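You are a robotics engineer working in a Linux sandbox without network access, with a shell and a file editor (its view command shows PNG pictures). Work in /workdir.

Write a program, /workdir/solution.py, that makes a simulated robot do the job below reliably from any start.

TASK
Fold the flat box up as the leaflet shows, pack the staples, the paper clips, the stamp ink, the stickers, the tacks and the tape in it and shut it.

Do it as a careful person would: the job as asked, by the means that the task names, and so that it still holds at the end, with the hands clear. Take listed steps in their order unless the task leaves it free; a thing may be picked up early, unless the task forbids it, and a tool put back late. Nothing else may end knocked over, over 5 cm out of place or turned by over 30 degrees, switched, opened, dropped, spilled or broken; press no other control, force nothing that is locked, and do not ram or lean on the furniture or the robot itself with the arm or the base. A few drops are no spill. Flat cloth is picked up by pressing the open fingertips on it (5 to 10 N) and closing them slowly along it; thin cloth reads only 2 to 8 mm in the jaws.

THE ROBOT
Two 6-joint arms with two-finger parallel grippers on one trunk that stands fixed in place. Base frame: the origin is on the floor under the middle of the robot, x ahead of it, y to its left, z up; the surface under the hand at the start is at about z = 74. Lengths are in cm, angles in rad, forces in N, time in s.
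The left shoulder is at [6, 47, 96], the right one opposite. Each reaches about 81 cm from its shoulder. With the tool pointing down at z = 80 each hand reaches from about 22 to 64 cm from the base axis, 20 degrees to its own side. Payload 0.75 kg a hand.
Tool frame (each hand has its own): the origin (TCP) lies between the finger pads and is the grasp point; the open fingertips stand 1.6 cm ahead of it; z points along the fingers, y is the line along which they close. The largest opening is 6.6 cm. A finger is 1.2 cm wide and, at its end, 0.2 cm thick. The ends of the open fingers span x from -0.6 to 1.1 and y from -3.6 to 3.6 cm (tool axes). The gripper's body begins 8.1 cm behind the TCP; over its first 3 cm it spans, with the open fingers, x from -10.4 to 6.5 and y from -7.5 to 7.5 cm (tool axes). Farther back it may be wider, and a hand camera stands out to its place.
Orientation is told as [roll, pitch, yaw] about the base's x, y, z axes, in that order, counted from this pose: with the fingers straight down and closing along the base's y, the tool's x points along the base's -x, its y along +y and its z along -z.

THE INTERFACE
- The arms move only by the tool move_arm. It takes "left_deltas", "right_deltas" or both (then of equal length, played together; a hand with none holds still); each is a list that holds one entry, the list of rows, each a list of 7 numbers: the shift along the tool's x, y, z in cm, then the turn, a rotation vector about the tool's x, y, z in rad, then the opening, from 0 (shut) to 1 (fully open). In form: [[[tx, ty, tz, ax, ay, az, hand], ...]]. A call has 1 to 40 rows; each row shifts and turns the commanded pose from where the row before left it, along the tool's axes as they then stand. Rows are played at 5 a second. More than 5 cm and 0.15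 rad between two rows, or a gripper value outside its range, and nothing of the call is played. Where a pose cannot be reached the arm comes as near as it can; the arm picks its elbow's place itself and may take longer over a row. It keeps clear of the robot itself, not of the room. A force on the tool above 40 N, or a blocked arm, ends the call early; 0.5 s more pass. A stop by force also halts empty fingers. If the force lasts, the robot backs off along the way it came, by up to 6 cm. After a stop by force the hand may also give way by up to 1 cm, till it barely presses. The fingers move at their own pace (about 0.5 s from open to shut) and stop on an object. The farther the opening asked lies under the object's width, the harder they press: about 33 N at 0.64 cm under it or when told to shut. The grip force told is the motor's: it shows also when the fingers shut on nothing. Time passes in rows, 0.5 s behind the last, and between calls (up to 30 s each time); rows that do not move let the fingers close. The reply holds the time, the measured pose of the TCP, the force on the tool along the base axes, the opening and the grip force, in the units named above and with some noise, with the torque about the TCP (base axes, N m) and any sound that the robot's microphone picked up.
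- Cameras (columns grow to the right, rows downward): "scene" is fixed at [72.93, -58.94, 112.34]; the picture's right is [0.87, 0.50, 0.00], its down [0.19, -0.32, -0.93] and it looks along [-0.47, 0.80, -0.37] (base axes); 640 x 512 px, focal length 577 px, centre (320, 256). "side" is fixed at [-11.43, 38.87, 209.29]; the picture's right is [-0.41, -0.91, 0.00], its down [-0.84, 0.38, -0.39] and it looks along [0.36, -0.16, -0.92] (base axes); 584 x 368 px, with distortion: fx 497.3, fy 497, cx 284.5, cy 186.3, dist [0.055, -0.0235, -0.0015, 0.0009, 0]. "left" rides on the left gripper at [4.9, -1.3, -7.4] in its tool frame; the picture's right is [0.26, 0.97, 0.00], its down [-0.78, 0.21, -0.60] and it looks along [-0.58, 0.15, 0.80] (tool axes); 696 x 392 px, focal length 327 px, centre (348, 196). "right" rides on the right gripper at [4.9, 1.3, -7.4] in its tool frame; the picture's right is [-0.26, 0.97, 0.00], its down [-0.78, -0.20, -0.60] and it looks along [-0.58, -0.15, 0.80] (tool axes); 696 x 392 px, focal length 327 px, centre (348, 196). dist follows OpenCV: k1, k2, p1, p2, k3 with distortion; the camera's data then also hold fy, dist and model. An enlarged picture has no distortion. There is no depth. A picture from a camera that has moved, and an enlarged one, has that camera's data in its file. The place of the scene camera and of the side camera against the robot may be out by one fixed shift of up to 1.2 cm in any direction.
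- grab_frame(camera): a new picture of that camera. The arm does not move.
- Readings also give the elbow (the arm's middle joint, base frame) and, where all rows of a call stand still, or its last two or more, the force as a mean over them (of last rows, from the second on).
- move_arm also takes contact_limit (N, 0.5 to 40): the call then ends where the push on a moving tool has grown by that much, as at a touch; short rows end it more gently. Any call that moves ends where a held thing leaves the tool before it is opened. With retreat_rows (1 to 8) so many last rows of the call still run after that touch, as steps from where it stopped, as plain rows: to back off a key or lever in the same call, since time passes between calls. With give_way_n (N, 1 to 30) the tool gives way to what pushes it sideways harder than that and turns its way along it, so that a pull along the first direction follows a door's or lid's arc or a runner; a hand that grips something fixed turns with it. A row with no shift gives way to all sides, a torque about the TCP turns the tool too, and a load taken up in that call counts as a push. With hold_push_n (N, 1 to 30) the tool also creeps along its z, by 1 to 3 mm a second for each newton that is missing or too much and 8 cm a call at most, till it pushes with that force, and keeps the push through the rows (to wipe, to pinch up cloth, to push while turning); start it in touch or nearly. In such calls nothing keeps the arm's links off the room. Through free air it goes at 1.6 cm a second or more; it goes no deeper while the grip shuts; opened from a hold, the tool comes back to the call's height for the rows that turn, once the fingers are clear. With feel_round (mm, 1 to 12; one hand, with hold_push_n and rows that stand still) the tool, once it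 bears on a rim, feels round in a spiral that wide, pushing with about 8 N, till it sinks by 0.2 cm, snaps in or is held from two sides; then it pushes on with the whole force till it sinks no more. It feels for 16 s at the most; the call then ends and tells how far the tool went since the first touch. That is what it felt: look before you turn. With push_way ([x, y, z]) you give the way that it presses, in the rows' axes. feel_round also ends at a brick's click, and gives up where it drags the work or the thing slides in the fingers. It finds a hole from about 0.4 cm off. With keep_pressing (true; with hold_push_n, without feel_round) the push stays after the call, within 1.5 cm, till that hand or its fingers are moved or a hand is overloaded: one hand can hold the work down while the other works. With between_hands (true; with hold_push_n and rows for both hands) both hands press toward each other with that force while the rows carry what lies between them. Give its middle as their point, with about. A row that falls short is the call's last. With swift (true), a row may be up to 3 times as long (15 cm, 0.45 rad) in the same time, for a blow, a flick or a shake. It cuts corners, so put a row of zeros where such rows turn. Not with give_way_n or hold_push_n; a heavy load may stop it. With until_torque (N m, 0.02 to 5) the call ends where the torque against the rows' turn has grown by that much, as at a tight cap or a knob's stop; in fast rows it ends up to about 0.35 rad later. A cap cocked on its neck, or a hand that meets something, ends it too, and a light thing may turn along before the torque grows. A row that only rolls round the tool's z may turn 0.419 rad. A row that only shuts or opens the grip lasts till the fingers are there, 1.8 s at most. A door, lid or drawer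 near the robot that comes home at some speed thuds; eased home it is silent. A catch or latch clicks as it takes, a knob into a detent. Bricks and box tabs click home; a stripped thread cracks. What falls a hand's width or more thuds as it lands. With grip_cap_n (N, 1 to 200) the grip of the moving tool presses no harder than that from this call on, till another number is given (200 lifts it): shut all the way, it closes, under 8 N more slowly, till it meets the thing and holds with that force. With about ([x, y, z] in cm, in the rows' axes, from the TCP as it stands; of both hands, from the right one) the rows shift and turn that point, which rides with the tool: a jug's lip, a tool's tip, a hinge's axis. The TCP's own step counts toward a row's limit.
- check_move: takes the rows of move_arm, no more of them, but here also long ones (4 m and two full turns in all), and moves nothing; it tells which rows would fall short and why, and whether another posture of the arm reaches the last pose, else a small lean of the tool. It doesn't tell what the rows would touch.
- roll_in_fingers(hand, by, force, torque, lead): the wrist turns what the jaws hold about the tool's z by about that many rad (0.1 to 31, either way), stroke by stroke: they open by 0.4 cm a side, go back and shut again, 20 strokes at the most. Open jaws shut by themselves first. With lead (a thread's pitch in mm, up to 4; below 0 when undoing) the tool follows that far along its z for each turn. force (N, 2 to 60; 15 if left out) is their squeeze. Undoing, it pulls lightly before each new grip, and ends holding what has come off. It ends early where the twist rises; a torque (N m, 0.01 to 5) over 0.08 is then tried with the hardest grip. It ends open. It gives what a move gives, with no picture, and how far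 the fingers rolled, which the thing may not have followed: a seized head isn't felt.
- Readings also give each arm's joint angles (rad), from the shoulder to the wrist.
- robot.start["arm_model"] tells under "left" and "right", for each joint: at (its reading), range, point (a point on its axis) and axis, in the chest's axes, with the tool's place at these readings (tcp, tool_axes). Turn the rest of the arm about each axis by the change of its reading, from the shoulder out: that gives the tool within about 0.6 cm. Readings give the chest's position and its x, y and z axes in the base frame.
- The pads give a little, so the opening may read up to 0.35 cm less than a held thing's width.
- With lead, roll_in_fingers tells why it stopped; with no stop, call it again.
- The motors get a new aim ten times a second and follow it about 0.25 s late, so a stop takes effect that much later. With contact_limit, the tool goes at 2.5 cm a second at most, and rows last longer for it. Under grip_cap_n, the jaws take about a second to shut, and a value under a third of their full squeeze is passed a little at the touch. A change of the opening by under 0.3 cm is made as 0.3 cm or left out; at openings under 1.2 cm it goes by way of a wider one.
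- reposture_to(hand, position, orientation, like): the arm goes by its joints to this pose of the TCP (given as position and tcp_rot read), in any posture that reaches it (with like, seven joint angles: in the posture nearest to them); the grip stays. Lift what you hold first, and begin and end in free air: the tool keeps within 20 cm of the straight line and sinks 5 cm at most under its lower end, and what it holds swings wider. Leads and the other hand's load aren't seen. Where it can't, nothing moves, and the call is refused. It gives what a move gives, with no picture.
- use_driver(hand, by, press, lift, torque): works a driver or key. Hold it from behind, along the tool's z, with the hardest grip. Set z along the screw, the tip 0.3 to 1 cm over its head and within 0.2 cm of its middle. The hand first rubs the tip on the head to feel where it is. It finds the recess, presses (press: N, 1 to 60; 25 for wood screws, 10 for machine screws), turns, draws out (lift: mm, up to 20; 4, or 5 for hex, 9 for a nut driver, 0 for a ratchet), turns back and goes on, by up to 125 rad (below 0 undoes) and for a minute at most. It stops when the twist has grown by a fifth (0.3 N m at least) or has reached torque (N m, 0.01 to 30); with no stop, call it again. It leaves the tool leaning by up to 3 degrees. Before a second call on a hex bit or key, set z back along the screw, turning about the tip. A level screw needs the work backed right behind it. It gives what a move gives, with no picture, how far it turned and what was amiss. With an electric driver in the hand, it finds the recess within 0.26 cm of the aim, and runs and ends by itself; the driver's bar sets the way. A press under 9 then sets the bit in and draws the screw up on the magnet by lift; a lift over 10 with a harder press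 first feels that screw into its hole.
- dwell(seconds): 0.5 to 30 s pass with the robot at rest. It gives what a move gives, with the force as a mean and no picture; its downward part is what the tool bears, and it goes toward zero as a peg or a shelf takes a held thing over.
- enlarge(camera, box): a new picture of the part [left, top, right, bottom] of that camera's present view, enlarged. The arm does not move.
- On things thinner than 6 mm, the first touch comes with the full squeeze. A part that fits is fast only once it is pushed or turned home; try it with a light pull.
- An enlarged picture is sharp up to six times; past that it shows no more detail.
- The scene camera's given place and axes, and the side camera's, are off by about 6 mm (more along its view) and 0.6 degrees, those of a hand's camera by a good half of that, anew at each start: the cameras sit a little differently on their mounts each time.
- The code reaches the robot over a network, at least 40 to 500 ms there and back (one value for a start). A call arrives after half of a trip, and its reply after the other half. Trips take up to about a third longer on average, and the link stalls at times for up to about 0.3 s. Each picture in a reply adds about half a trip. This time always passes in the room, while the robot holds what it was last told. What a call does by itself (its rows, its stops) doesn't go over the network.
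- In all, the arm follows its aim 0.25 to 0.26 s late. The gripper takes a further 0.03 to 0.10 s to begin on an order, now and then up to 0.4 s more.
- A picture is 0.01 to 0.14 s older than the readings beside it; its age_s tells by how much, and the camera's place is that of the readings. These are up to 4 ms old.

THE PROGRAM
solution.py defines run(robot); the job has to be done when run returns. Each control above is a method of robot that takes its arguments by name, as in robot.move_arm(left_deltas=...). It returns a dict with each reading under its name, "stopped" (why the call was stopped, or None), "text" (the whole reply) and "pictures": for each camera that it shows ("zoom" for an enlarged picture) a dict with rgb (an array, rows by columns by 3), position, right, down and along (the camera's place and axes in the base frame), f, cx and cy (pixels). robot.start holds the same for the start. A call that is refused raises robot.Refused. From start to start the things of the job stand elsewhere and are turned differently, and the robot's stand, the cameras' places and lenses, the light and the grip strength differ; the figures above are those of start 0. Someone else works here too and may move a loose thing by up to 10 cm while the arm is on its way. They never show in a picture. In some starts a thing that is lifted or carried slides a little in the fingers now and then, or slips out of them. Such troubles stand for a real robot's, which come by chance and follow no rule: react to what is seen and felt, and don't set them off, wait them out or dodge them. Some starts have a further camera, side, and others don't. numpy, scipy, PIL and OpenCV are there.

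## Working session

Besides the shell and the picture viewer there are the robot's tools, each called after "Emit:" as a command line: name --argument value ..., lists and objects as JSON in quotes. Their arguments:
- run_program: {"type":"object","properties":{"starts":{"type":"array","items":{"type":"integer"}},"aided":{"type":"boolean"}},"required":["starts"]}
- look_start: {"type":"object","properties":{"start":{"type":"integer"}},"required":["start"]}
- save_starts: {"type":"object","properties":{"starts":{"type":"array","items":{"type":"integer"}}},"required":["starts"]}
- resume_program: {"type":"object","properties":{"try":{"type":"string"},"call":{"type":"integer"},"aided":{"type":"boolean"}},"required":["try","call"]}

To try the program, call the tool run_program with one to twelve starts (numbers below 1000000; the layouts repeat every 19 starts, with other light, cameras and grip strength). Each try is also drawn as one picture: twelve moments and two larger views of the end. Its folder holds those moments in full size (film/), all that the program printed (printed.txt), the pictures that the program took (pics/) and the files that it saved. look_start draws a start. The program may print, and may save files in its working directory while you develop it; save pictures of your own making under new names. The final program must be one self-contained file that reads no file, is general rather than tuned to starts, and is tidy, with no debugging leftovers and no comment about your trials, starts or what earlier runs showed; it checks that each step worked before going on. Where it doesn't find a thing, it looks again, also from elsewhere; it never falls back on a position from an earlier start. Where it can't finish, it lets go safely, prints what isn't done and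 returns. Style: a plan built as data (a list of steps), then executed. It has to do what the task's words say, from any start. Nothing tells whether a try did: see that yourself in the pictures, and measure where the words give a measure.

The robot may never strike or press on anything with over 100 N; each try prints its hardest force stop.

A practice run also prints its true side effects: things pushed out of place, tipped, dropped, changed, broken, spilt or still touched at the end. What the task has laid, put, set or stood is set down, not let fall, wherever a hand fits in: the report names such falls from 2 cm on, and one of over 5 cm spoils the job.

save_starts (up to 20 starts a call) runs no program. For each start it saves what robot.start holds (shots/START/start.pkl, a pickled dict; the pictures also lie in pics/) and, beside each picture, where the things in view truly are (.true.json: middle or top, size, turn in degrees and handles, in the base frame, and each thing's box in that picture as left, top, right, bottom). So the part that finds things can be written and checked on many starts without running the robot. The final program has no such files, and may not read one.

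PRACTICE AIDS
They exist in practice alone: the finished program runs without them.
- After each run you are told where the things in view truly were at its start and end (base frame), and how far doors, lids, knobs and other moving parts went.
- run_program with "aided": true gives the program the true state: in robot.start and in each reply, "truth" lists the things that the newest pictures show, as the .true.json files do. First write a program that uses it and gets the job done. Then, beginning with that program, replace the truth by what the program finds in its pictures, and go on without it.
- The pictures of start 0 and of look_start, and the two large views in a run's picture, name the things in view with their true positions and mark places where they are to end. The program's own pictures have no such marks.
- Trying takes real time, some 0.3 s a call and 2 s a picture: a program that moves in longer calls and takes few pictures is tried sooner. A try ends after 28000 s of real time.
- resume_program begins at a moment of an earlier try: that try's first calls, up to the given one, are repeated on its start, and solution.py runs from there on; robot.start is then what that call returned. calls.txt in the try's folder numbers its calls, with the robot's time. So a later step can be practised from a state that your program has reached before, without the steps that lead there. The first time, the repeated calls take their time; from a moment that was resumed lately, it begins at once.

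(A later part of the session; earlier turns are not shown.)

```bash
cd /workdir && sed -n 1,290p src/80_steps.py
```

```text
# ---------------------------------------------------------------- the steps

class Job:
    """The robot and all that is known of the things."""

    def __init__(self, robot):
        self.rig = Rig(robot)
        self.left, self.right, self.room = self.rig.left, self.rig.right, self.rig.room
        self.box, self.views, self.matches, self.goods = None, [], [], {}

    @property
    def above(self):
        return self.box.above if self.box else TABLE + 14

    def other(self, arm):
        return self.right if arm is self.left else self.left

    def let_go(self):
        """Opens the fingers and draws both hands out of the work; a thing that is still held is set down first."""
        for arm in (self.right, self.left):
            arm.push = Arm.push
            try:
                point, axes = forward(arm.side, arm.goal)
                if arm.carrying and arm.reading("opening") > 1.5:
                    with suppress(Trouble):
                        arm.move((np.r_[point[:2], TABLE + 2], axes), contact_limit=8)
                    point = arm.pose()[0]
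                arm.carrying = False
                if point[2] < self.above + 6:
                    arm.grip(max(arm.opening, min(arm.reading("opening") + 2, SPAN)), grip_cap_n=200)
                    arm.move(backed(forward(arm.side, arm.goal), 6))
                arm.park(self.above)
            except Trouble:
                arm.resync()


class Step:
    """Something to get done: what the hands need room for, how it is looked at, when it is done, and one try at it."""

    tries, tried, touched = 4, 0, False

    def needs(self, box):
        return []

    def look(self, job):
        pass


class FindBlank(Step):
    name, tries = "find the flat box", 3

    def done(self, job):
        return job.box is not None

    def attempt(self, job):
        job.views = [overlook(arm, *OVERLOOKS[arm.side][self.tried]) for arm in (job.left, job.right)]
        scene = View(job.rig.robot.grab_frame(camera="scene")["pictures"]["scene"])
        box, fit = max(map(spot_blank, [*job.views, scene]), key=lambda found: found[1])
        if fit < 0.3:
            raise Trouble("the flat box is not in view")
        job.room.leaflet = leaning_board(box.edges()[0][:, 0].max() - 1, box.origin[1] + 6, 0, 25)
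        job.right.park()
        matches = []
        for arm in (job.left, job.right):
            for q in lookouts(arm, box, 6):
                view = look_from(arm, q, box.above)
                rim = lock_on_blank(view, spot_blank(view, box)[0])
                job.views.append(view)
                if len(rim[0]) > 25:
                    matches.append((view, rim))
                    misfits = calibrate(job.rig, box, matches)
            arm.park()
        while len(matches) > 9 and misfits.max() > 1.3:
            del matches[int(misfits.argmax())]
            misfits = calibrate(job.rig, box, matches)
        log('misfits',misfits,[len(m[1][0]) for m in matches])
        if len(matches) < 7 or misfits.max() > 1.5 + 0.4 * self.tried:
            raise Trouble("the pictures of the flat box do not agree")
        job.box, job.matches = box, matches


class FindSurroundings(Step):
    name, tries = "find the leaflet and the tray", 3

    def done(self, job):
        return job.room.table is not None

    def attempt(self, job):
        box, room = job.box, job.room
        foot = room.leaflet[0] + [0, (0, -12, 12)[self.tried], 0]
        places = stations(job.left, [foot + [6, 0, 9]], (34, 42), box.above, list(product(range(-60, 61, 15), (-25, -10), (0,))))
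        places.sort(key=lambda q: forward("left", q)[0][1])
        job.views += [look_from(job.left, places[int(share * len(places))], box.above) for share in (0.05, 0.5, 0.95) if places]
        job.left.park()
        job.views.append(overlook(job.right, *OVERLOOKS["right"][1 + self.tried]))
        job.right.park()
        for view in job.views:
            view.point, view.axes = view.arm.camera(view.joints)
        room.tray, leaflet = find_tray(job.views), find_leaflet(box, job.views)
        if room.tray is None or (leaflet is None and self.tried < self.tries - 1):
            raise Trouble("the tray or the leaflet is not in view")
        room.leaflet = leaflet or room.leaflet
        corners = [room.tray[0] + room.tray[1][:, :2] @ (TRAY_HALF * signs) for signs in product((1, -1), repeat=2)]
        corners += [leaflet[0] + k * 20 * leaflet[1][:, 1] + 12 * X for k in (1, -1) if leaflet]
        room.table, job.views = ConvexHull(np.r_[corners, box.edges()[0]][:, :2]).equations, []


class FeelHeight(Step):
    """Pictures tell poorly how far the fingers are from the table: a few touches settle that."""

    name, tries = "feel how high the box lies", 2
    TOUCHES = (("right", 52, 5), ("right", 62, 40), ("left", 52, 40), ("left", 50, 0), ("left", 28, 0), ("left", 32, -40))

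    def done(self, job):
        return not job.matches

    def attempt(self, job):
        touches = []
        for side, far, lean in self.TOUCHES:
            arm = job.rig.arms[side]
            pose = touch_pose(arm, job.box, far, lean)
            if pose:
                job.other(arm).park()
                touches.append(touch(arm, job.box, pose))
        calibrate(job.rig, job.box, job.matches, touches)
        job.matches = []


class Raise(Step):
    """Creases a flap and leaves it standing."""

    tries = 9
    FLAPS = {  # A place on the crease, the way out, the width; the angle that is enough, and how far it is bent for that.
        "left side": ((-10.15, 0), (-1, 0), 5.35, 83, 154),
        "right side": ((10.15, 0), (1, 0), 5.35, 83, 154),
        "inner wall": ((0, -14.65), (0, -1), 5.15, 10, 40),
        "left lid wing": ((-9.7, 23), (-1, 0), 4.55, 87, 164),
        "right lid wing": ((9.7, 23), (1, 0), 4.55, 87, 164),
        "lid flap": ((0, 30.45), (0, 1), 4.5, 50, 106),
    }

    def __init__(self, flap):
        self.name, self.flap = f"raise the {flap}", flap
        *self.shape, self.enough, self.to = self.FLAPS[flap]

    def angle(self, box):
        return box.bend[self.flap] if box.bend[self.flap] > 12 else 0

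    def needs(self, box):
        return [("left", [Flap(box, *self.shape, sense).key_poses(self.angle(box)) for sense in (1, -1)])]

    def look(self, job):
        inspect(job.left, job.box, [self.flap], [self.flap] * self.touched)

    def done(self, job):
        return job.box.bend[self.flap] >= self.enough

    def attempt(self, job):
        box, arm, angle = job.box, job.left, self.angle(job.box)
        flap = min((Flap(box, *self.shape, sense) for sense in (1, -1)), key=lambda flap: arm.effort(flap.key_poses(angle)))
        hinge, box.creased = flap.hinge.copy(), box.creased | {self.flap}
        flap.name,flap.hinge0=self.flap,hinge.copy() #dev
        arm.begin(flap.key_poses(angle), SPAN, box.above)
        if angle > self.enough - 12:
            self.to += 5
        reached = lever(arm, flap, angle, 0.4) if angle < 30 else fold(arm, flap, angle, 0.4, self.to)
        box.origin = box.at((flap.hinge - hinge) * [1, 1, 0])
        box.bend[self.flap] = max(rest_after(reached or 0), angle)


class MakeWay(Raise):
    """Raises a flap before its turn if the box cannot otherwise be slid to where a later step needs it."""

    def __init__(self, flap, later):
        super().__init__(flap)
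        self.later, self.wanted = later, None

    def look(self, job):
        if self.wanted is None:
            self.wanted = best_places(job.room, job.box, [self.later])[1].max(initial=-1) < 0.8
        if self.wanted:
            super().look(job)

    def needs(self, box):
        return super().needs(box) if self.wanted else []

    def done(self, job):
        return not self.wanted or super().done(job)


class TurnEar(Step):
    def __init__(self, hand, end):
        self.ear, self.side, self.signs = f"{hand} {end} ear", f"{hand} side", (HANDED[hand], -1 if end == "front" else 1)
        self.name = f"turn in the {self.ear}"

    def needs(self, box):
        upright = box.in_state(box.state)
        upright.bend[self.side] = max(upright.bend[self.side], 78)
        return [("left", [ear_path(upright, *self.signs, sense)[::4] for sense in (1, -1)])]

    def look(self, job):
        inspect(job.left, job.box, [self.ear], [self.ear, self.side], 0.45 if self.done(job) else 0.13)

    def done(self, job):
        return job.box.bend[self.ear] > 68

    def attempt(self, job):
        box, arm = job.box, job.left
        sense = min((1, -1), key=lambda k: arm.effort(ear_path(box, *self.signs, k)[::4]))
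        path = ear_path(box, *self.signs, sense)
        arm.begin(path, 4.5, box.above)
        pinch(arm, path[0], 4.5)
        box.creased |= {self.ear}
        arm.move(*path[1:], turn=0.147)
        arm.hold(3)
        arm.move(*[on_ear(box, *self.signs, sense, a, 80) for a in np.linspace(154, 90, 7)[1:]], on_ear(box, *self.signs, sense, 90, 92), turn=0.147)
        arm.grip(3.0)
        box.bend[self.ear] = 86


class CreaseWallTop(Step):
    """The left hand pins the front wall while the right one creases the narrow strip between it and the inner wall."""

    name = "crease the top of the front wall"
    PANELS = ["wall top", "inner wall"]

    def needs(self, box):
        under, over, _ = crease_paths(box)
        return [("left", [[on_front_wall(box)]]), ("right", [under[1:] + over[::4]])]

    def look(self, job):
        inspect(job.left, job.box, ["inner wall"], self.PANELS * self.touched, 0.2)

    def done(self, job):
        return job.box.bend["wall top"] + job.box.bend["inner wall"] > 55

    def attempt(self, job):
        box, left, right = job.box, job.left, job.right
        (under, over, back), pin = crease_paths(box), on_front_wall(box)
        job.rig.box=box #dev
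        left.begin([backed(pin, 5), pin], 0, box.above)
        left.move((pin[0] + Z * 2, pin[1]))
        left.settle()
        left.push = (-Z * 10, 0.0)
        left.move(pin, step=0.4)
        say('pin',left,box) #dev
        right.begin(under + over, 0, box.above)
        right.move(under[0])
        right.settle()
        box.creased |= set(self.PANELS)
        right.insist([*under[1:], *over], step=1.5)
        right.hold(2)
        say('held',right,box) #dev
        right.move(*back, step=1.5)
        say('back',right,box) #dev
        left.push = Arm.push
        left.move((pin[0] + Z * 2, pin[1]), backed((pin[0] + Z * 2, pin[1]), 5))
        box.bend.update({"wall top": 55, "inner wall": 25})
        right.park(box.above)


class RaiseFrontWall(Step):
    """The left hand holds the box down while the right one creases the front wall."""

    name = "raise the front wall"
    PANELS = ["front wall", "wall top", "inner wall"]

    @staticmethod
    def lifts(box):
        return [lift_path(box, u, sense) for u in (-7, -2, 3) for sense in (-1, 1)]

    def needs(self, box):
        return [("left", [[on_floor(box, 0, 3.5, -X)]]), ("right", [path[1::4] for path in self.lifts(box)])]

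    def look(self, job):
        inspect(job.left, job.box, ["front wall"], self.PANELS * self.touched, 0.2)

    def done(self, job):
        return job.box.bend["front wall"] > 28

    @staticmethod
    def hold_box(job):
        pose = on_floor(job.box, 0, 3.5, -X)
        job.left.begin([pose], SPAN, job.above)
        hold_down(job.left, pose, 20)
        job.left.push = Arm.push

    def attempt(self, job):
        box, right = job.box, job.right
        *path, back, off, away = roomiest(right, box, self.lifts(box))
```

```bash
cd /workdir && sed -n 290,560p src/80_steps.py; cat src/90_run.py dev.py exp.py
```

```text
        *path, back, off, away = roomiest(right, box, self.lifts(box))
        self.hold_box(job)
        right.begin(path, 0, box.above)
        right.move(path[0])
        right.settle()
        box.creased |= set(self.PANELS)
        right.move(*path[1:3], step=1.5)
        say('under',right,box) #dev
        right.move(*path[3:6], step=1.5)
        say('half',right,box) #dev
        right.move(*path[6:], step=1.5)
        right.hold(2)
        say('up',right,box) #dev
        right.move(back, off, away)
        box.bend["front wall"] = 45
        right.park(box.above)


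class RollInnerWall(RaiseFrontWall):
    """The left hand holds the box down while the right one rolls the inner wall over the ears; then the left one presses it shut."""

    name, closed = "roll the inner wall over the ears", False

    def needs(self, box):
        return [("left", [[on_floor(box, 0, 3.5, -X)]]), ("right", [roll_path(box)[::3]]), ("left", [pinch_path(box)[::5]])]

    def done(self, job):
        return self.closed and job.box.bend["front wall"] > 75

    def attempt(self, job):
        box, left, right = job.box, job.left, job.right
        (*path, lifted, away), closing = roll_path(box), pinch_path(box)
        self.hold_box(job)
        right.begin(path, path[0][2], box.above)
        right.move(path[0])
        right.settle()
        right.move(*path[1:4], step=1.5)
        say('up',right,box) #dev
        for pose, (_, (out, up)) in zip(path[4:], ROLL):
            right.push = (box.axes @ [0, -out, up], 0.0)
            right.move(pose, step=0.5)
            say('roll',right,box) #dev
        box.bend.update({"front wall": 90, "wall top": 85, "inner wall": 90})
        left.begin(closing, closing[0][2], box.above - 1)
        left.move(closing[0])
        left.settle()
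        left.move(*closing[1:3], step=0.7)
        say('down',left,box) #dev
        left.move(closing[3], step=0.4)
        say('2.2',left,box) #dev
        right.push = Arm.push
        right.move(lifted, away)
        left.move(*closing[4:], step=0.3)
        say('0.9',left,box) #dev
        left.grip(0)
        say('pinched',left,box) #dev
        self.closed = 0.5 < left.reading("opening") < 1.6
        right.park(box.above)
        if self.closed and job.rig.clicks < 2:
            left.grip(1.5)
            seat_tabs(left, box, 7, 14)
        if not self.closed:
            box.bend.update({"front wall": 52, "wall top": 30, "inner wall": 60})
        left.grip(4)


class ClickTabs(Step):
    name = "click the inner wall's tabs home"
    PLACES = ((0, 12), (5.6, 14), (-5.6, 14), (0, 18))

    def needs(self, box):
        return [("left", [[astride_front(box, u, -8.35, 0.8, 3, lean) for u, lean in self.PLACES[:3]]])]

    def look(self, job):
        if self.tried and not self.done(job):
            inspect(job.left, job.box, ["front wall"], ["front wall"])

    def done(self, job):
        return job.rig.clicks >= 2

    def attempt(self, job):
        box, arm, (u, lean) = job.box, job.left, self.PLACES[self.tried]
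        arm.begin([astride_front(box, u, -8.35, 0.8, 0)], 3.5, box.above)
        seat_tabs(arm, box, u, lean)
        arm.grip(3.5)


class Pack(Step):
    """Sets one of the goods in the box; what the left hand cannot reach, the right one first brings nearer."""

    tries = 7

    def __init__(self, good):
        self.name, self.good = f"pack the {good}", good

    def needs(self, box):
        slot = box.at(*GOODS[self.good][2], CARD)
        return [("left", [[backed(pose, 9), pose] for pose in (grasp(slot, box.yaw + turn, 0, 5) for turn in (0, 180))])]

    def others(self, job):
        return [good for good in job.goods.values() if good.name != self.good]

    def spot(self, job, view):
        """Notes the goods that a picture shows well; tells whether this step's own is among them."""
        seen = {name: spot_good(job.room, job.box, view, name) for name in GOODS}
        job.goods.update({name: found[0] for name, found in seen.items() if found and found[1] > 0.72})
        log('[',seen[self.good] and f'{seen[self.good][1]:.2f}',']',end=' ')
        return seen[self.good] is not None and seen[self.good][1] > 0.72

    def look_at(self, job, place, turn):
        arm = job.left if np.linalg.norm((place - SHOULDER["left"])[:2]) < 59 else job.right
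        job.other(arm).park(job.above)
        places = stations(arm, [place], (22, 27) if turn == 0 else (30, 36), job.above)

        def cost(q):
            away, eye = np.abs(q - arm.goal).max(), arm.camera(q - arm.offset)[0]
            return 0.3 * away + 2 * (turn > 0 and away < 0.4) - 3 * unit(eye - place)[2]

        return bool(places) and self.spot(job, look_from(arm, min(places, key=cost), job.above))

    def look(self, job):
        if not self.touched:
            inspect(job.left, job.box, ["base"])
        last = job.goods[self.good].place if self.good in job.goods else job.room.tray[0]
        tray, box = job.room.tray[0], job.box.origin
        around = [last, last, box, (box + tray) / 2, tray, box + 14 * X, box - 14 * X, tray + 14 * X, tray - 14 * X, tray - 14 * Y, box + 20 * Y]
        for turn, place in enumerate(around):
            if self.look_at(job, place, turn):
                found = job.goods[self.good].place
                if np.linalg.norm(found - place) < 6 or self.look_at(job, found, 0):
                    return
        job.goods.pop(self.good, None)
        raise Trouble(f"the {self.good} cannot be found")

    def done(self, job):
        return job.goods[self.good].inside(job.box)

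    def attempt(self, job):
        good, others = job.goods[self.good], self.others(job)
        direct = packing(job.rig, job.box, good, others)
        arm = job.left if direct else job.right
        taking, putting, width = direct or handing(job.rig, job.box, good, others)
        job.other(arm).park(job.above)
        arm.begin([backed(taking, 6), taking], SPAN, job.above)
        arm.move((*backed(taking, 5)[:2], SPAN))
        arm.settle()
        if not self.spot(job, arm.picture()) or np.linalg.norm(job.goods[self.good].place - good.place) > 1.0:
            return
        arm.move(backed((taking[0] + job.goods[self.good].place - good.place, *taking[1:]), 3))
        take(arm, (taking[0] + job.goods[self.good].place - good.place, *taking[1:]), width)
        job.goods[self.good].place = good.place + (putting[0] - taking[0]) * [1, 1, 0]
        put(arm, putting, width, job.above if direct else TABLE + 8)


class StandLid(Step):
    """The right hand holds the box while the left one lifts the lid by a wing and then carries it over from behind."""

    name, tries = "stand the back wall up with the lid", 3
    SCOOP = ((8, 0, 40), (18, 2, 40), (30, 4, 35), (46, 8, 25), (62, 12, 15), (78, 16, 10), (88, 22, 10), (90, 34, 10))

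    @staticmethod
    def holds(box):
        return [[backed(pose, 7), pose] for pose in (on_side(box, -1, -3, 45, sense) for sense in (1, -1))]

    @staticmethod
    def lifts(box):
        return [[on_wing(box, 1, lift, sense) for lift in range(0, 71, 10)] for sense in (1, -1)]

    def scoops(self, box):
        paths = [[behind_lid(box, *state, sense) for state in self.SCOOP] for sense in (1, -1)]
        return [[(path[0][0] + box.axes @ [0, 3.5, 0.3], *path[0][1:]), *path] for path in paths]

    def needs(self, box):
        return [("right", self.holds(box)), ("left", [path[::2] for path in self.lifts(box)]), ("left", [path[::2] for path in self.scoops(box)])]

    def look(self, job):
        inspect(job.left, job.box, ["lid", "left side"], ["back wall", "lid"] * self.touched)

    def done(self, job):
        return job.box.bend["back wall"] > 35

    def attempt(self, job):
        box, left, right = job.box, job.left, job.right
        hold, box.creased = right.easiest(self.holds(box)), box.creased | {"back wall", "lid"}
        right.begin(hold, 3.5, TABLE + 14)
        right.move((*hold[0][:2], 3.5))
        pinch(right, hold[1], 3.5)
        if box.bend["back wall"] < 15:
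            lift = left.easiest(self.lifts(box))
            left.begin([backed(lift[0], 5), *lift], 3.5, TABLE + 12)
            left.move((*backed(lift[0], 5)[:2], 3.5))
            pinch(left, lift[0], 3.5)
            left.move(*lift)
            left.hold(4)
            left.move(*lift[-2:2:-1])
            left.grip(3.5)
            left.move(backed(lift[3][:2], 6))
            say('lifted',left,box) #dev
        scoop = left.easiest(self.scoops(box))
        left.begin(scoop, 0, TABLE + 19)
        left.move(*scoop)
        left.hold(4)
        left.move(*scoop[-2:3:-1])
        left.shift(box.axes @ [0, 4, 4])
        box.bend.update({"back wall": 53, "lid": 14})
        right.grip(3.5)
        right.move(hold[0][:2])
        right.park(TABLE + 14)


class ShutLid(Step):
    """The left hand brings the lid down while the right one tucks its flap in behind the front wall."""

    name = "shut the lid"
    OVER = ((40, 12), (45, 20), (55, 35), (70, 42), (85, 50), (90, 58), (90, 68))

    def overs(self, box):
        paths = [[astride_lid(box, *state, sense) for state in self.OVER] for sense in (1, -1)]
        return [[(path[0][0] + box.axes @ [0, 9, 0], *path[0][1:]), *path] for path in paths]

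    @staticmethod
    def tucks(box):
        return [[from_front(box, place, sense) for place in ((-11, 5), (-9.1, 3.5), (-12.5, 10), (-6.9, 6.4))] for sense in (1, -1)]

    def needs(self, box):
        return [("left", [path[::2] for path in self.overs(box)]), ("right", self.tucks(box))]

    def look(self, job):
        inspect(job.left, job.box, ["lid", "front wall"], ["back wall", "lid"] * self.touched)

    def done(self, job):
        return job.box.bend["back wall"] > 80 and job.box.bend["lid"] > 84

    def attempt(self, job):
        box, left, right = job.box, job.left, job.right
        tucks, overs = self.tucks(box), self.overs(box)
        tuck, over = right.easiest(tucks), left.easiest(overs)
        front, back = 1 if tuck is tucks[0] else -1, 1 if over is overs[0] else -1
        right.begin(tuck, 0, TABLE + 10)
        right.move(tuck[0])
        right.settle()
        right.move(tuck[1])
        left.begin(over, SPAN, box.above)
        left.move(over[0])
        left.settle()
        left.move(*over[1:])
        right.move(*[from_front(box, place, front) for place in ((-12, 5.5), (-12.5, 10), on_flap(68, 35))])
        right.settle()
        say('ready',right,box) #dev
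        right.move(*[from_front(box, on_flap(68, bend), front) for bend in (60, 75, 90, 102, 113)], step=0.5)
        say('in',right,box) #dev
        angles = np.linspace(68, 81, 13)[1:]
        job.rig.together([astride_lid(box, 90, angle + 1, back) for angle in angles],
                         [from_front(box, np.clip(on_flap(angle, 113), [-9, 6.4], [-6.9, 99]), front) for angle in angles])
        say('down',right,box) #dev
        right.move(from_front(box, (-12, 9), front))
        left.move(astride_lid(box, 90, 93, back), step=0.4)
        left.hold(3)
        say('home',left,box) #dev
        left.move(astride_lid(box, 90, 50, back))
        box.bend.update({"back wall": 90, "lid": 90, "lid flap": 87})
        left.rise(TABLE + 15)
        right.park(TABLE + 12)
        left.hold(5)


# ---------------------------------------------------------------- the plan

def make_plan():
    left_side = Raise("left side")
    return [
        FindBlank(),
        FindSurroundings(),
        FeelHeight(),
        Raise("right side"),
        MakeWay("right lid wing", left_side),
        left_side,
        TurnEar("left", "front"),
        TurnEar("left", "back"),
        TurnEar("right", "back"),
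        TurnEar("right", "front"),
        Raise("inner wall"),
        CreaseWallTop(),
        RaiseFrontWall(),
        RollInnerWall(),
        ClickTabs(),
        Raise("left lid wing"),
        Raise("right lid wing"),
        Raise("lid flap"),
        *[Pack(good) for good in GOODS],
        Raise("left lid wing"),
        Raise("right lid wing"),
        StandLid(),
        ShutLid(),
    ]


def carry_out(job, steps):
    """Tries the first of the steps until it is seen to be done; tells what stands in its way, or None."""
    step, slides, margin, trouble = steps[0], 0, 0.8, "it did not come about"
    while True:
        try:
            step.look(job)
            report(job,step) #dev
            if step.done(job):
                return None
            if step.tried >= step.tries:
                return trouble
            move = slides < 3 and step.needs(job.box) and better_place(job.rig, job.box, steps, margin)
            if job.box:
                job.box.views = ()
            if move:
                slides += 1
                job.right.park(job.above)
                slide(job.left, job.box, move)
                continue
            step.touched = True
            step.attempt(job)
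        except (Trouble, job.rig.robot.Refused) as error:
            trouble, margin = str(error), margin + 1
            log('\n  !! TROUBLE',trouble) #dev
            job.let_go()
            if step.tried >= step.tries:
                return trouble
        step.tried, slides = step.tried + 1, 0


def run(robot):
    job, plan = Job(robot), make_plan()
    for index, step in enumerate(plan):
        trouble = carry_out(job, plan[index:])
        if trouble:
            print(f"Could not {step.name}: {trouble}. Not done: {'; '.join(later.name for later in plan[index:])}.")
            break
    else:
        print("The box is folded, packed and shut.")
    job.let_go()
# ---- dev helpers
import pickle, time, copy, glob as _glob, traceback
np.set_printoptions(precision=2,suppress=True,linewidth=220)
def log(*a,**k):
    with open('log.txt','a') as f: print(*a,file=f,**k)
TRUTH={}; LAST={}; KEEP={}
SHORT={'front wall':'FW','wall top':'WT','inner wall':'IW','back wall':'BW','lid':'LID','lid flap':'FLAP','left side':'LS','right side':'RS','left front ear':'LFE','right front ear':'RFE','left back ear':'LBE','right back ear':'RBE','left lid wing':'LW','right lid wing':'RW'}
def truth(r):
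    T={t['name']:t for t in r.get('truth') or []}; TRUTH.update(T); return T
def true_state(r):
    T=truth(r); t=TRUTH.get('flat box')
    if not t: return None
    yaw=t['yaw']; ps=[(t2['pivot'],PANELS[n[9:]][1]) for n,t2 in T.items() if n[9:] in ('front wall','back wall','left side','right side')]
    if ps and abs(t['tilt'])<2 and 'flat box' in T:
        yaw+=np.clip(np.mean([(np.degrees(np.arctan2(*(np.array(P[:2])-t['centre'][:2])[::-1])-np.arctan2(p[1],p[0]))-yaw+180)%360-180 for P,p in ps]),-0.5,0.5)
    return np.array([*t['centre'][:2],74.]),yaw
def to_mine(p):
    K=KEEP['T']; return K[0]+K[1]@(np.r_[p[:2],74]-K[2])
def say(tag,arm,box=None):
    r=arm.rig.last; T=truth(r); p,R=arm.pose(); tip=p+R@[TIP_X,0,TIP_Z]
    if box is not None: tip=box.axes.T@(tip-box.origin)
    b=T.get('flat box')
    db=b and box.axes.T@(to_mine(b['centre'])-box.origin)
    log(f"\n   {tag} {tip[1]:.1f},{tip[2]:.1f} F={arm.reading('contact_force')[1]:.0f},{arm.reading('contact_force')[2]:.0f} o={arm.reading('opening'):.1f}",
        f"db={db[0]:.1f},{db[1]:.1f},{b['tilt']:.0f}" if b and (np.abs(db[:2]).max()>0.35 or b['tilt']>2) else '',' '.join(f"{SHORT[n[9:]]}={t['now']:.0f}" for n,t in T.items() if 'now' in t and abs(t['now']-LAST.get(n,0))>2.9),end=' ')
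    for n,t in T.items():
        if 'now' in t and abs(t['now']-LAST.get(n,0))>2.9: LAST[n]=t['now']
def tell(tag,arm,flap):
    E=[flap.finger(arm,w) for w in (1,-1)]; T=truth(arm.rig.last); t=T.get('flat box '+flap.name); b=T.get('flat box'); h=''
    if b: h=f" h={(to_mine(b['centre'])+flap.box.axes@flap.hinge0-flap.box.at(flap.hinge))@flap.box.axes@flap.out:.1f}"
    return f"| {tag} o={arm.reading('opening'):.1f} F={arm.reading('contact_force')[2]:.0f} a={t and round(t['now'])}{h}"+(' STOP' if arm.adrift else '')
def report(job,step):
    D=job.rig.robot; box=job.box; s=f"\n#{D.n} {' '.join(step.name.replace('the ','').replace('turn in ','').replace('raise ','').split()[:3])}/{step.tried}"
    ts=true_state(job.rig.last)
    if box:
        s+=f" {box.origin[0]:.1f},{box.origin[1]:.1f},{box.yaw:.0f}"
        if ts:
            if 'T' not in KEEP or isinstance(step,FeelHeight) and step.tried: KEEP['T']=(box.origin.copy(),rot(Z,box.yaw-ts[1]),ts[0],box.yaw-ts[1]); s+=f' gauge {box.origin-ts[0]} {box.yaw-ts[1]:.1f}'
            e=box.origin-to_mine(ts[0]); s+=f" err={e[0]:.1f},{e[1]:.1f},{box.yaw-ts[1]-KEEP['T'][3]:.1f}" if np.abs(e[:2]).max()>0.25 or abs(box.yaw-ts[1]-KEEP['T'][3])>1.2 else ''
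        own=[getattr(step,k,None) for k in ('flap','ear')]+(['front wall','wall top','inner wall'] if isinstance(step,(RaiseFrontWall,CreaseWallTop)) else ['back wall','lid'] if isinstance(step,(StandLid,ShutLid)) else [])
        now=truth(job.rig.last)
        for n,a in box.bend.items():
            t=now.get('flat box '+n)
            if n in own or (t and abs(t['now']-a)>9 and n not in ('wall top','inner wall')): s+=f" {SHORT[n]}={a:.0f}"+(f"({t['now']:.0f})" if t else '')
        if isinstance(step,Pack) and step.good in job.goods:
            g=job.goods[step.good]; t=now.get(step.good); s+=f" good={np.round(g.place,1)} {g.yaw%180:.0f} {g.size if tuple(g.size)!=GOODS[g.name][0] else ''}"
            if t: s+=f" e={np.round(g.place-to_mine(t['centre']),1)[:2]} {(g.yaw-t['yaw']+90)%180-90:.0f}"
        if isinstance(step,FindSurroundings) and job.room.tray:
            f,A=job.room.leaflet; s+=f" leaflet {np.round(f[:2],1)} yaw {np.degrees(np.arctan2(-A[0,1],A[1,1])):.1f} lean {np.degrees(np.arcsin(-A[2,0])):.0f}"
            for n in ('flat box leaflet','grey goods tray'):
                if n in TRUTH: s+=f" true {np.round(to_mine(TRUTH[n]['centre'])[:2]-(9.65*rot(Z,TRUTH[n]['yaw']+90)[:2,0] if 'leaf' in n else 0),1)} {TRUTH[n]['yaw']}"
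    log(s,end=' ')
class Dev:
    """Counts calls."""
    def __init__(s,robot,n=0): s.__dict__.update(r=robot,n=n,states={})
    def __getattr__(s,k):
        f=getattr(s.r,k)
        if k in ('start','Refused'): return f
        def g(**a):
            s.n+=1
            r=f(**a); truth(r)
            for l in r.get('text','').split('\n'):
                if any(w in l.lower() for w in ('heard','out of reach','stopped')): log(f'<<#{s.n} {l.replace("approached as far as the arm can","").split("; the comm")[0].split("(the readings")[0][:130]}>>',end=' ')
            return r
        return g
def snapshot(job,plan,index):
    rig=job.rig; D,last,lens=rig.robot,rig.last,[a.lens for a in (job.left,job.right)]
    if job.views or job.matches: return
    rig.robot=rig.last=None
    for a in (job.left,job.right):
        for k in ('colour','light','warmth','card'): a.lens.__dict__.pop(k,None)
    views=job.box.views if job.box else ()
    if job.box: job.box.views=()
    D.states[D.n]=_dump((job,plan,index,KEEP,TRUTH)); rig.robot,rig.last=D,last
    if job.box: job.box.views=views
    pickle.dump(D.states,open('states.pkl','wb'))
import io
class _P(pickle.Pickler):
    def persistent_id(s,o): return o.__name__ if isinstance(o,type) and globals().get(o.__name__) is o and o.__module__==Job.__module__ else None
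class _U(pickle.Unpickler):
    def persistent_load(s,n): return globals().get(n,Step)
def _dump(o): f=io.BytesIO(); _P(f).dump(o); return f.getvalue()
def load_job(tr,n=None):
    S=pickle.load(open(_glob.glob(f'/workdir/runs/{tr}/states.pkl')[0],'rb')); n=min(S) if n is None else n
    return _U(io.BytesIO(S[n])).load()
def zoom(rig,P,half,cam='scene'):
    v=KEEP.get(cam) or View(rig.robot.grab_frame(camera=cam)['pictures'][cam]); u=v.project(np.array(P,float)); W,H=v.size
    w=half*v.focal/((np.array(P)-v.point)@v.axes[:,2]); h=w*H/W; u=np.clip(u,[w,h],[W-w,H-h])
    rig.robot.enlarge(camera=cam,box=[int(max(0,u[0]-w)),int(max(0,u[1]-h)),int(min(W,u[0]+w)),int(min(H,u[1]+h))])
def dev_run(robot,resume=None,until=None,at=None):
    if resume:
        job,old,first,K,T=load_job(*resume); KEEP.update(K); TRUTH.update(T); job.rig.robot,job.rig.last=Dev(robot,resume[1]),robot.start
        plan=make_plan(); job.__dict__.setdefault('matches',[])
        if not job.box.creased: job.box.creased=frozenset(n for n,a in job.box.bend.items() if a>12)
        for o in old:
            if type(o) is Step: o.name='raise the front wall'
        first=[i for i,p in enumerate(plan) if p.name==old[first].name][[i for i,p in enumerate(old) if p.name==old[first].name].index(first)]
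        if at: first=[p.name for p in plan].index(at)
    else: job,plan,first=Job(Dev(robot)),make_plan(),0; truth(robot.start)
    try:
        for index,step in list(enumerate(plan))[first:]:
            snapshot(job,plan,index); log(f' @{job.rig.robot.n}',end=' ')
            if until and until(step): return job
            trouble=carry_out(job,plan[index:])
            if trouble: log('\nFAILED',step.name,trouble); break
        else: log('\nALL DONE')
        job.let_go()
    except SystemExit: pass
    except Exception: log(traceback.format_exc())
    log('t',job.rig.last['t']); return job
def run(robot):
    RaiseFrontWall.tries=1
    dev_run(robot, resume=("099_start11",303), at="crease the top of the front wall", until=lambda step: step.name=="roll the inner wall over the ears")
```

```bash
cd /workdir && cat src/40_blank.py src/50_looking.py
```

```text
# ---------------------------------------------------------------- the box

# The box's own axes: x across it (to its right side), y from the front wall to the lid, z up,
# from the middle of its underside. Each panel: its parent, a point and the way of its crease, its outline.
CARD = 0.3


def mirrored(half):
    return half + [(-x, y) for x, y in half[::-1]]


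PANELS = {
    "base": (None, None, None, mirrored([(10.15, -8.65), (10.15, 8.65)])),
    "front wall": ("base", (0, -8.65), (-1, 0), mirrored([(10.3, -14.05), (10.3, -8.65)])),
    "wall top": ("front wall", (0, -14.05), (-1, 0), mirrored([(9.9, -14.65), (9.9, -14.05)])),
    "inner wall": ("wall top", (0, -14.65), (-1, 0),
                   mirrored([(3.8, -19.8), (4.0, -20.1), (7.2, -20.1), (7.4, -19.8), (9.6, -19.8), (9.9, -14.65)])),
    "back wall": ("base", (0, 8.65), (1, 0), mirrored([(10.2, 8.65), (10.2, 14.05)])),
    "lid": ("back wall", (0, 14.05), (1, 0), mirrored([(9.8, 14.05), (9.8, 30.45)])),
    "lid flap": ("lid", (0, 30.45), (1, 0), mirrored([(9.25, 30.45), (8.1, 34.95)])),
}
SIDE = [(10.15, -8.4), (15.5, -8.4), (15.5, 8.4), (10.15, 8.4)]
EAR = [(10.45, 8.4), (15.3, 8.4), (15.3, 12.4), (14.35, 14.36), (10.45, 14.36)]
WING = [(9.8, 14.7), (10.6, 14.9), (11.6, 15.5), (12.5, 16.5), (13.5, 18), (14.25, 19.65), (14.25, 28), (9.8, 29.75)]
for hand, s in HANDED.items():
    PANELS[f"{hand} side"] = ("base", (s * 10.15, 0), (0, -s), [(s * x, y) for x, y in SIDE][::s])
    PANELS[f"{hand} lid wing"] = ("lid", (s * 9.7, 0), (0, -s), [(s * x, y) for x, y in WING][::s])
    for end, t in (("front", -1), ("back", 1)):
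        PANELS[f"{hand} {end} ear"] = (f"{hand} side", (0, t * 8.25), (t, 0), [(s * x, t * y) for x, y in EAR][::s * t])
CREASES = list(PANELS)[1:]


def trace(corners, step=0.7):
    """Points round a panel, corners included, and the way that its edge runs at each."""
    points, ways = [], []
    for a, b in zip(corners, np.roll(corners, -1, 0)):
        count = int(np.linalg.norm(b - a) / step) + 1
        points += [a + share * (b - a) for share in np.arange(count) / count]
        ways += [unit(b - a)] * count
    return np.array(points), np.array(ways)


TRACES = [trace(np.c_[panel[3], np.zeros(len(panel[3]))]) for panel in PANELS.values()]
EDGE, EDGE_WAY = (np.concatenate(part) for part in zip(*TRACES))
OWNER = np.concatenate([[index] * len(points) for index, (points, _) in enumerate(TRACES)])
CUTS = np.flatnonzero(np.diff(OWNER)) + 1


class Box:
    """Where the box stands and how far each crease is bent."""

    views = ()  # The pictures that have shown it so, since it was last touched.
    creased = frozenset()  # The creases that have been worked on.

    def __init__(self, x, y, z, yaw, bends=(0.0,) * len(CREASES)):
        self.origin, self.yaw, self.bend = np.array([x, y, z], float), yaw, dict(zip(CREASES, bends))

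    @property
    def axes(self):
        return rot(Z, self.yaw)

    @property
    def state(self):
        return np.array([*self.origin[:2], self.yaw, *self.bend.values()])

    def in_state(self, state):
        return Box(*state[:2], self.origin[2], state[2], state[3:])

    def take_state(self, state):
        self.origin[:2], self.yaw, self.bend = state[:2], state[2], dict(zip(CREASES, state[3:]))

    def bounds(self):
        """The least and the greatest state: an ear can be turned outwards by raising its side, other creases stay flat till worked."""
        ears = [name.endswith("ear") and PANELS[name][0] in self.creased for name in CREASES]
        most = [125 if name in self.creased else 8 * ear for name, ear in zip(CREASES, ears)]
        return np.r_[[-np.inf] * 3, -60 * np.array(ears)], np.r_[[np.inf] * 3, most]

    def at(self, *point):
        return self.origin + np.squeeze(np.array(point, float)) @ self.axes.T

    def place(self, pose):
        """A pose in the box's axes, told in the robot's."""
        return (self.at(pose[0]), self.axes @ pose[1], *pose[2:])

    def edges(self):
        """The points round all panels as they now stand, the ways of their edges, and their panels' normals."""
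        frames = {"base": (self.axes, self.origin + Z * CARD / 2)}
        for name, angle in self.bend.items():
            parent, point, way, _ = PANELS[name]
            (axes, origin), point, turn = frames[parent], np.array([*point, 0]), spin(np.radians(angle) * np.array([*way, 0]))
            frames[name] = axes @ turn, origin + axes @ (point - turn @ point)
        axes, origins = (np.array(part)[OWNER] for part in zip(*frames.values()))
        return np.einsum("nij,nj->ni", axes, EDGE) + origins, np.einsum("nij,nj->ni", axes, EDGE_WAY), axes[:, :, 2]

    def panels(self):
        return np.split(self.edges()[0], CUTS)

    def slopes(self):
        """How the points round the panels move with each number of the state."""
        points = self.edges()[0]
        return np.stack([self.in_state(self.state + step).edges()[0] - points for step in np.eye(len(self.state)) * 0.01], 1) * 100

    @property
    def above(self):
        """A height at which the hand passes over the box."""
        return max(self.edges()[0][:, 2].max() + 4.5, self.origin[2] + 9)


# ---------------------------------------------------------------- looking round

SLANTS = list(product(range(-120, 121, 30), (-15, 5, 25), (-25, 0, 25)))
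OVERLOOKS = {"left": [(27, 30, 109, 18), (34, 14, 106, 10), (34, 48, 108, 10)],
             "right": [(28, -14, 109, 18), (34, -20, 106, 0), (34, -36, 108, 10), (28, -2, 104, 10)]}


def stations(arm, targets, distances, floor, slants=SLANTS):
    """The postures above a height from which the hand's camera sees one of the targets over the fingers."""
    (place, turned), found = arm.bracket, []
    for target, far, (yaw, pitch, roll) in product(targets, distances, slants):
        axes = rot(Z, yaw) @ rot(Y, pitch) @ rot(X, roll) @ DOWN
        pose = target - far * axes @ turned @ unit([0, -0.25, 1]) - axes @ place, axes
        q = (postures(arm.side, *pose) or [None])[0]
        if within_limits(q, 0.15) and q[4] > 0.35 and hull(pose)[:, 2].min() > floor and arm.rig.room.clearance(hull(pose)).min() > 1.5:
            found.append(q)
    return found


def look_from(arm, q, floor):
    """A picture from a posture, or from as near to it as the arm gets."""
    with suppress(Trouble):
        arm.travel(q, floor, SPAN)
    return arm.picture()


def overlook(arm, x, y, z, pitch):
    return look_from(arm, postures(arm.side, np.array([x, y, z], float), rot(Y, pitch) @ DOWN)[0], z - 12)


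def lookouts(arm, box, count):
    """Postures, as unlike as can be, from which the hand's camera sees much of the flat blank's rim."""
    edges, found = box.edges(), []
    for q in stations(arm, [box.at(0, y, 0) for y in (-12, -3, 8, 20)], (24, 31, 38), box.above):
        camera = arm.camera(q - arm.offset)
        rim = skyline(arm.lens, edges, camera)[1]
        found.append((np.sum(np.linalg.norm(rim[arm.unhidden(q, rim)] - camera[0], axis=1) ** -0.5), q, camera[1]))
    found = sorted(found, key=lambda item: -item[0])[:max(len(found) // 2, count)]
    chosen = found[:1]
    while found and len(chosen) < count:
        chosen.append(max(found, key=lambda item: min(np.linalg.norm(item[2] - other[2]) + np.linalg.norm(item[1][:3] - other[1][:3])
                                                      for other in chosen)))
    tour, left = [arm.goal], [item[1] for item in chosen]
    while left:
        tour.append(left.pop(int(np.argmin([np.abs(q - tour[-1]).max() for q in left]))))
    return tour[1:]


def leaning_board(x, y, yaw, lean):
    return np.array([x, y, TABLE]), rot(Z, yaw) @ rot(Y, lean)


def find_leaflet(box, views):
    """The leaning plane beyond the blank on which the views agree about the leaflet's brown drawings, or None."""
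    brown = [view.card * (1 - cv2.dilate(view.cover(box.panels()), np.ones((11, 11), np.uint8))) for view in views]

    def votes(plane, step):
        foot, axes = leaning_board(plane[0], box.origin[1], *plane[1:])
        along, up = np.meshgrid(np.arange(-20, 35, step), np.arange(1, 28, step))
        points = foot + np.dstack([0 * up, along, up]) @ axes.T
        seen = np.array([view.read_at(image, points) for view, image in zip(views, brown)])
        return np.clip(np.clip(seen, 0, 1).sum(0) - 1 + 2 * np.clip(seen, -1, 0).sum(0), 0, None) * step ** 2, along

    def score(plane, step=0.5):
        return votes(plane, step)[0].sum() * (1 - ((plane[2] - 30) / 40) ** 2)

    planes = product(box.edges()[0][:, 0].max() + np.arange(-4, 25, 1.5), (-12, -6, 0, 6, 12), (20, 30, 40))
    start = np.array(max(planes, key=lambda plane: score(plane, 1.5)))
    ways = np.array([[1, 0, 0], [0.4, 3, 0], [-1, 0, 4]])
    found, best = climb(lambda shares: score(start + shares @ ways), np.zeros(3), np.ones(3), 0.1)
    if best < 60:
        return None
    plane = start + found @ ways
    (weight, along), (foot, axes) = votes(plane, 0.5), leaning_board(plane[0], box.origin[1], *plane[1:])
    return foot + axes[:, 1] * np.percentile(along[weight > 0.1], [2, 98]).mean(), axes


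def find_tray(views):
    """The middle and the axes of the dark tray under the coloured goods, or None."""
    dark, gaudy = [], []
    for view in views:
        hue, strength, value = cv2.split(cv2.cvtColor(view.colour, cv2.COLOR_RGB2HSV))
        free = view.arm.unhidden(view.joints + view.arm.offset, GRID.reshape(-1, 3)).reshape(GRID.shape[:2])
        bright = np.float32((strength > 0.35) & (value > 0.3) & ((hue > 100) | (hue < 12)))
        gaudy.append(view.read_at(bright, GRID + Z * 2) * free)
        dark.append(view.read_at(np.where(view.card > 0.5, -1, 1 - 2 * ramp(view.light, 0.5, 0.6)) * (view.light > 0.22), GRID + Z) * free)
    evidence = np.sum(dark, 0) / np.maximum(np.abs(dark).sum(0), 1)
    allowed = cv2.blur(np.max(gaudy, 0), (19, 19)) * 19 ** 2 > 12
    fit, x, y, yaw = best_fit(evidence, [TRAY_HALF * [(1, 1), (-1, 1), (-1, -1), (1, -1)]], range(0, 180, 3), allowed)
    log('tray',round(fit,2),x,y,yaw)
    return (np.array([x, y, TABLE]), rot(Z, yaw)) if fit > 0.5 else None


def touch_pose(arm, box, far, lean):
    """A pose, about so far from the shoulder, in which the shut fingers rest on the flat blank or just before it; None if there is none."""
    room, found = arm.rig.room, []
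    spots = [*product((-7, 0, 7), (-17.3, -11.3, -4, 4, 18, 26), [CARD]), *product((-21, -14, -7, 0, 7, 14), (-23, -27), [0])]
    for spot, turn in product(spots, (90, -90)):
        point = box.at(spot)
        out = point - SHOULDER[arm.side]
        pose = by_tip(point, rot(Z, np.degrees(np.arctan2(out[1], out[0]))) @ rot(Y, -lean) @ rot(Z, turn) @ DOWN)
        free = min(room.support(point), room.off_tray(point) - 1, room.clearance(hull((*pose, 0))).min(), leeway(arm.side, *pose))
        if free > 1.5 and arm.posture_for([backed(pose, 6), pose]) is not None:
            found.append((abs(np.hypot(*out[:2]) - far) + 2 * arm.effort([pose]) + 4 * (spot[2] == 0), pose))
    return min(found, key=lambda item: item[0])[1] if found else None


def touch(arm, box, pose):
    """Lowers the shut fingers till they bear on what lies under a pose; tells the arm, its readings and the height that it touched."""
    arm.begin([pose], 0, box.above)
    arm.move((pose[0] + 1.6 * Z, pose[1]))
    for height in np.arange(0.8, -3, -0.4):
        arm.move((pose[0] + height * Z, pose[1]), step=0.3)
        if arm.reading("contact_force")[2] > 9:
            joints = arm.joints() - arm.offset
            arm.move(backed(pose, 4))
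            return arm, joints, (pose[0] + pose[1] @ [TIP_X, 0, TIP_Z] - box.origin)[2]
    raise Trouble("nothing is felt where the table should be")


def inspect(arm, box, panels, worked=(), within=0.13):
    """Looks at the box until it is known to within so many cm where these panels are; the worked creases may have any angle."""
    loose = [name for name in CREASES if name.endswith("ear") and PANELS[name][0] in worked]
    spread = np.array([3, 3, 6] + [40 if name in worked else 12 if name in loose else 5 if abs(box.bend[name]) > 8 else 1 for name in CREASES], float)
    watched = np.isin(OWNER, [list(PANELS).index(name) for name in panels])
    views, state = list(box.views), box.state
    known = refine_state(box, views, state, spread)[1]
    for turn in range(6):
        guess = box.in_state(state)
        edges, slopes = guess.edges(), guess.slopes()
        moment = np.einsum("nki,nli->kl", slopes[watched], slopes[watched]) / watched.sum()

        def doubt(known):
            return np.trace(np.linalg.solve(known, moment)) ** 0.5

        def cost(q):
            camera = arm.camera(q - arm.offset)
            kept, points, _, normals = skyline(arm.lens, edges, camera)
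            slope = edge_slopes(arm.lens, points, normals, slopes[kept], camera)[arm.unhidden(q, points)]
            away = np.abs(q - arm.goal).max()
            return np.log(doubt(known + slope.T @ slope * EDGE_WEIGHT)) + 0.25 * away + 5 * (len(views) + turn > 0 and away < 0.3)

        if turn == 0 and not worked and doubt(known) < within + 0.05:
            return
        target, height = edges[0][watched].mean(0), max(guess.above, box.above)
        nearest = max(22 if turn < 2 else 31, height - target[2] + 10)
        places = stations(arm, [target, (target + guess.at(0, 6, 2)) / 2], nearest + np.array([0, 7, 14]), height)
        if not places:
            break
        views.append(look_from(arm, min(sorted(places, key=lambda q: np.abs(q - arm.goal).max())[:200], key=cost), height))
        found, known, fit = refine_state(box, views, rough_state(box, views, spread, False), spread)
        wide=bool(fit<0.86) #dev
        if fit < 0.86:
            other = refine_state(box, views, rough_state(box, views, spread, True), spread)
            found, known, fit = other if other[2] > fit + 0.03 else (found, known, fit)
        surprise = np.max(np.abs(found - box.state) / np.r_[2.5, 2.5, 5, [15] * len(CREASES)])
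        log(f'[{fit:.2f} {doubt(known):.2f}]' if fit<0.88 or turn>2 else '.',end='')
        if fit < 0.8:
            views, known = views[-1:] if len(views) > 1 else views, np.diag(spread ** -2)
        elif fit > 0.89 - 0.015 * turn and doubt(known) < within + 0.035 * turn and (len(views) > 1 or surprise < 1):
            box.take_state(found)
            box.views = views[-3:]
            return
        else:
            state = found
    box.views = ()
    raise Trouble("the box is not seen clearly")
```

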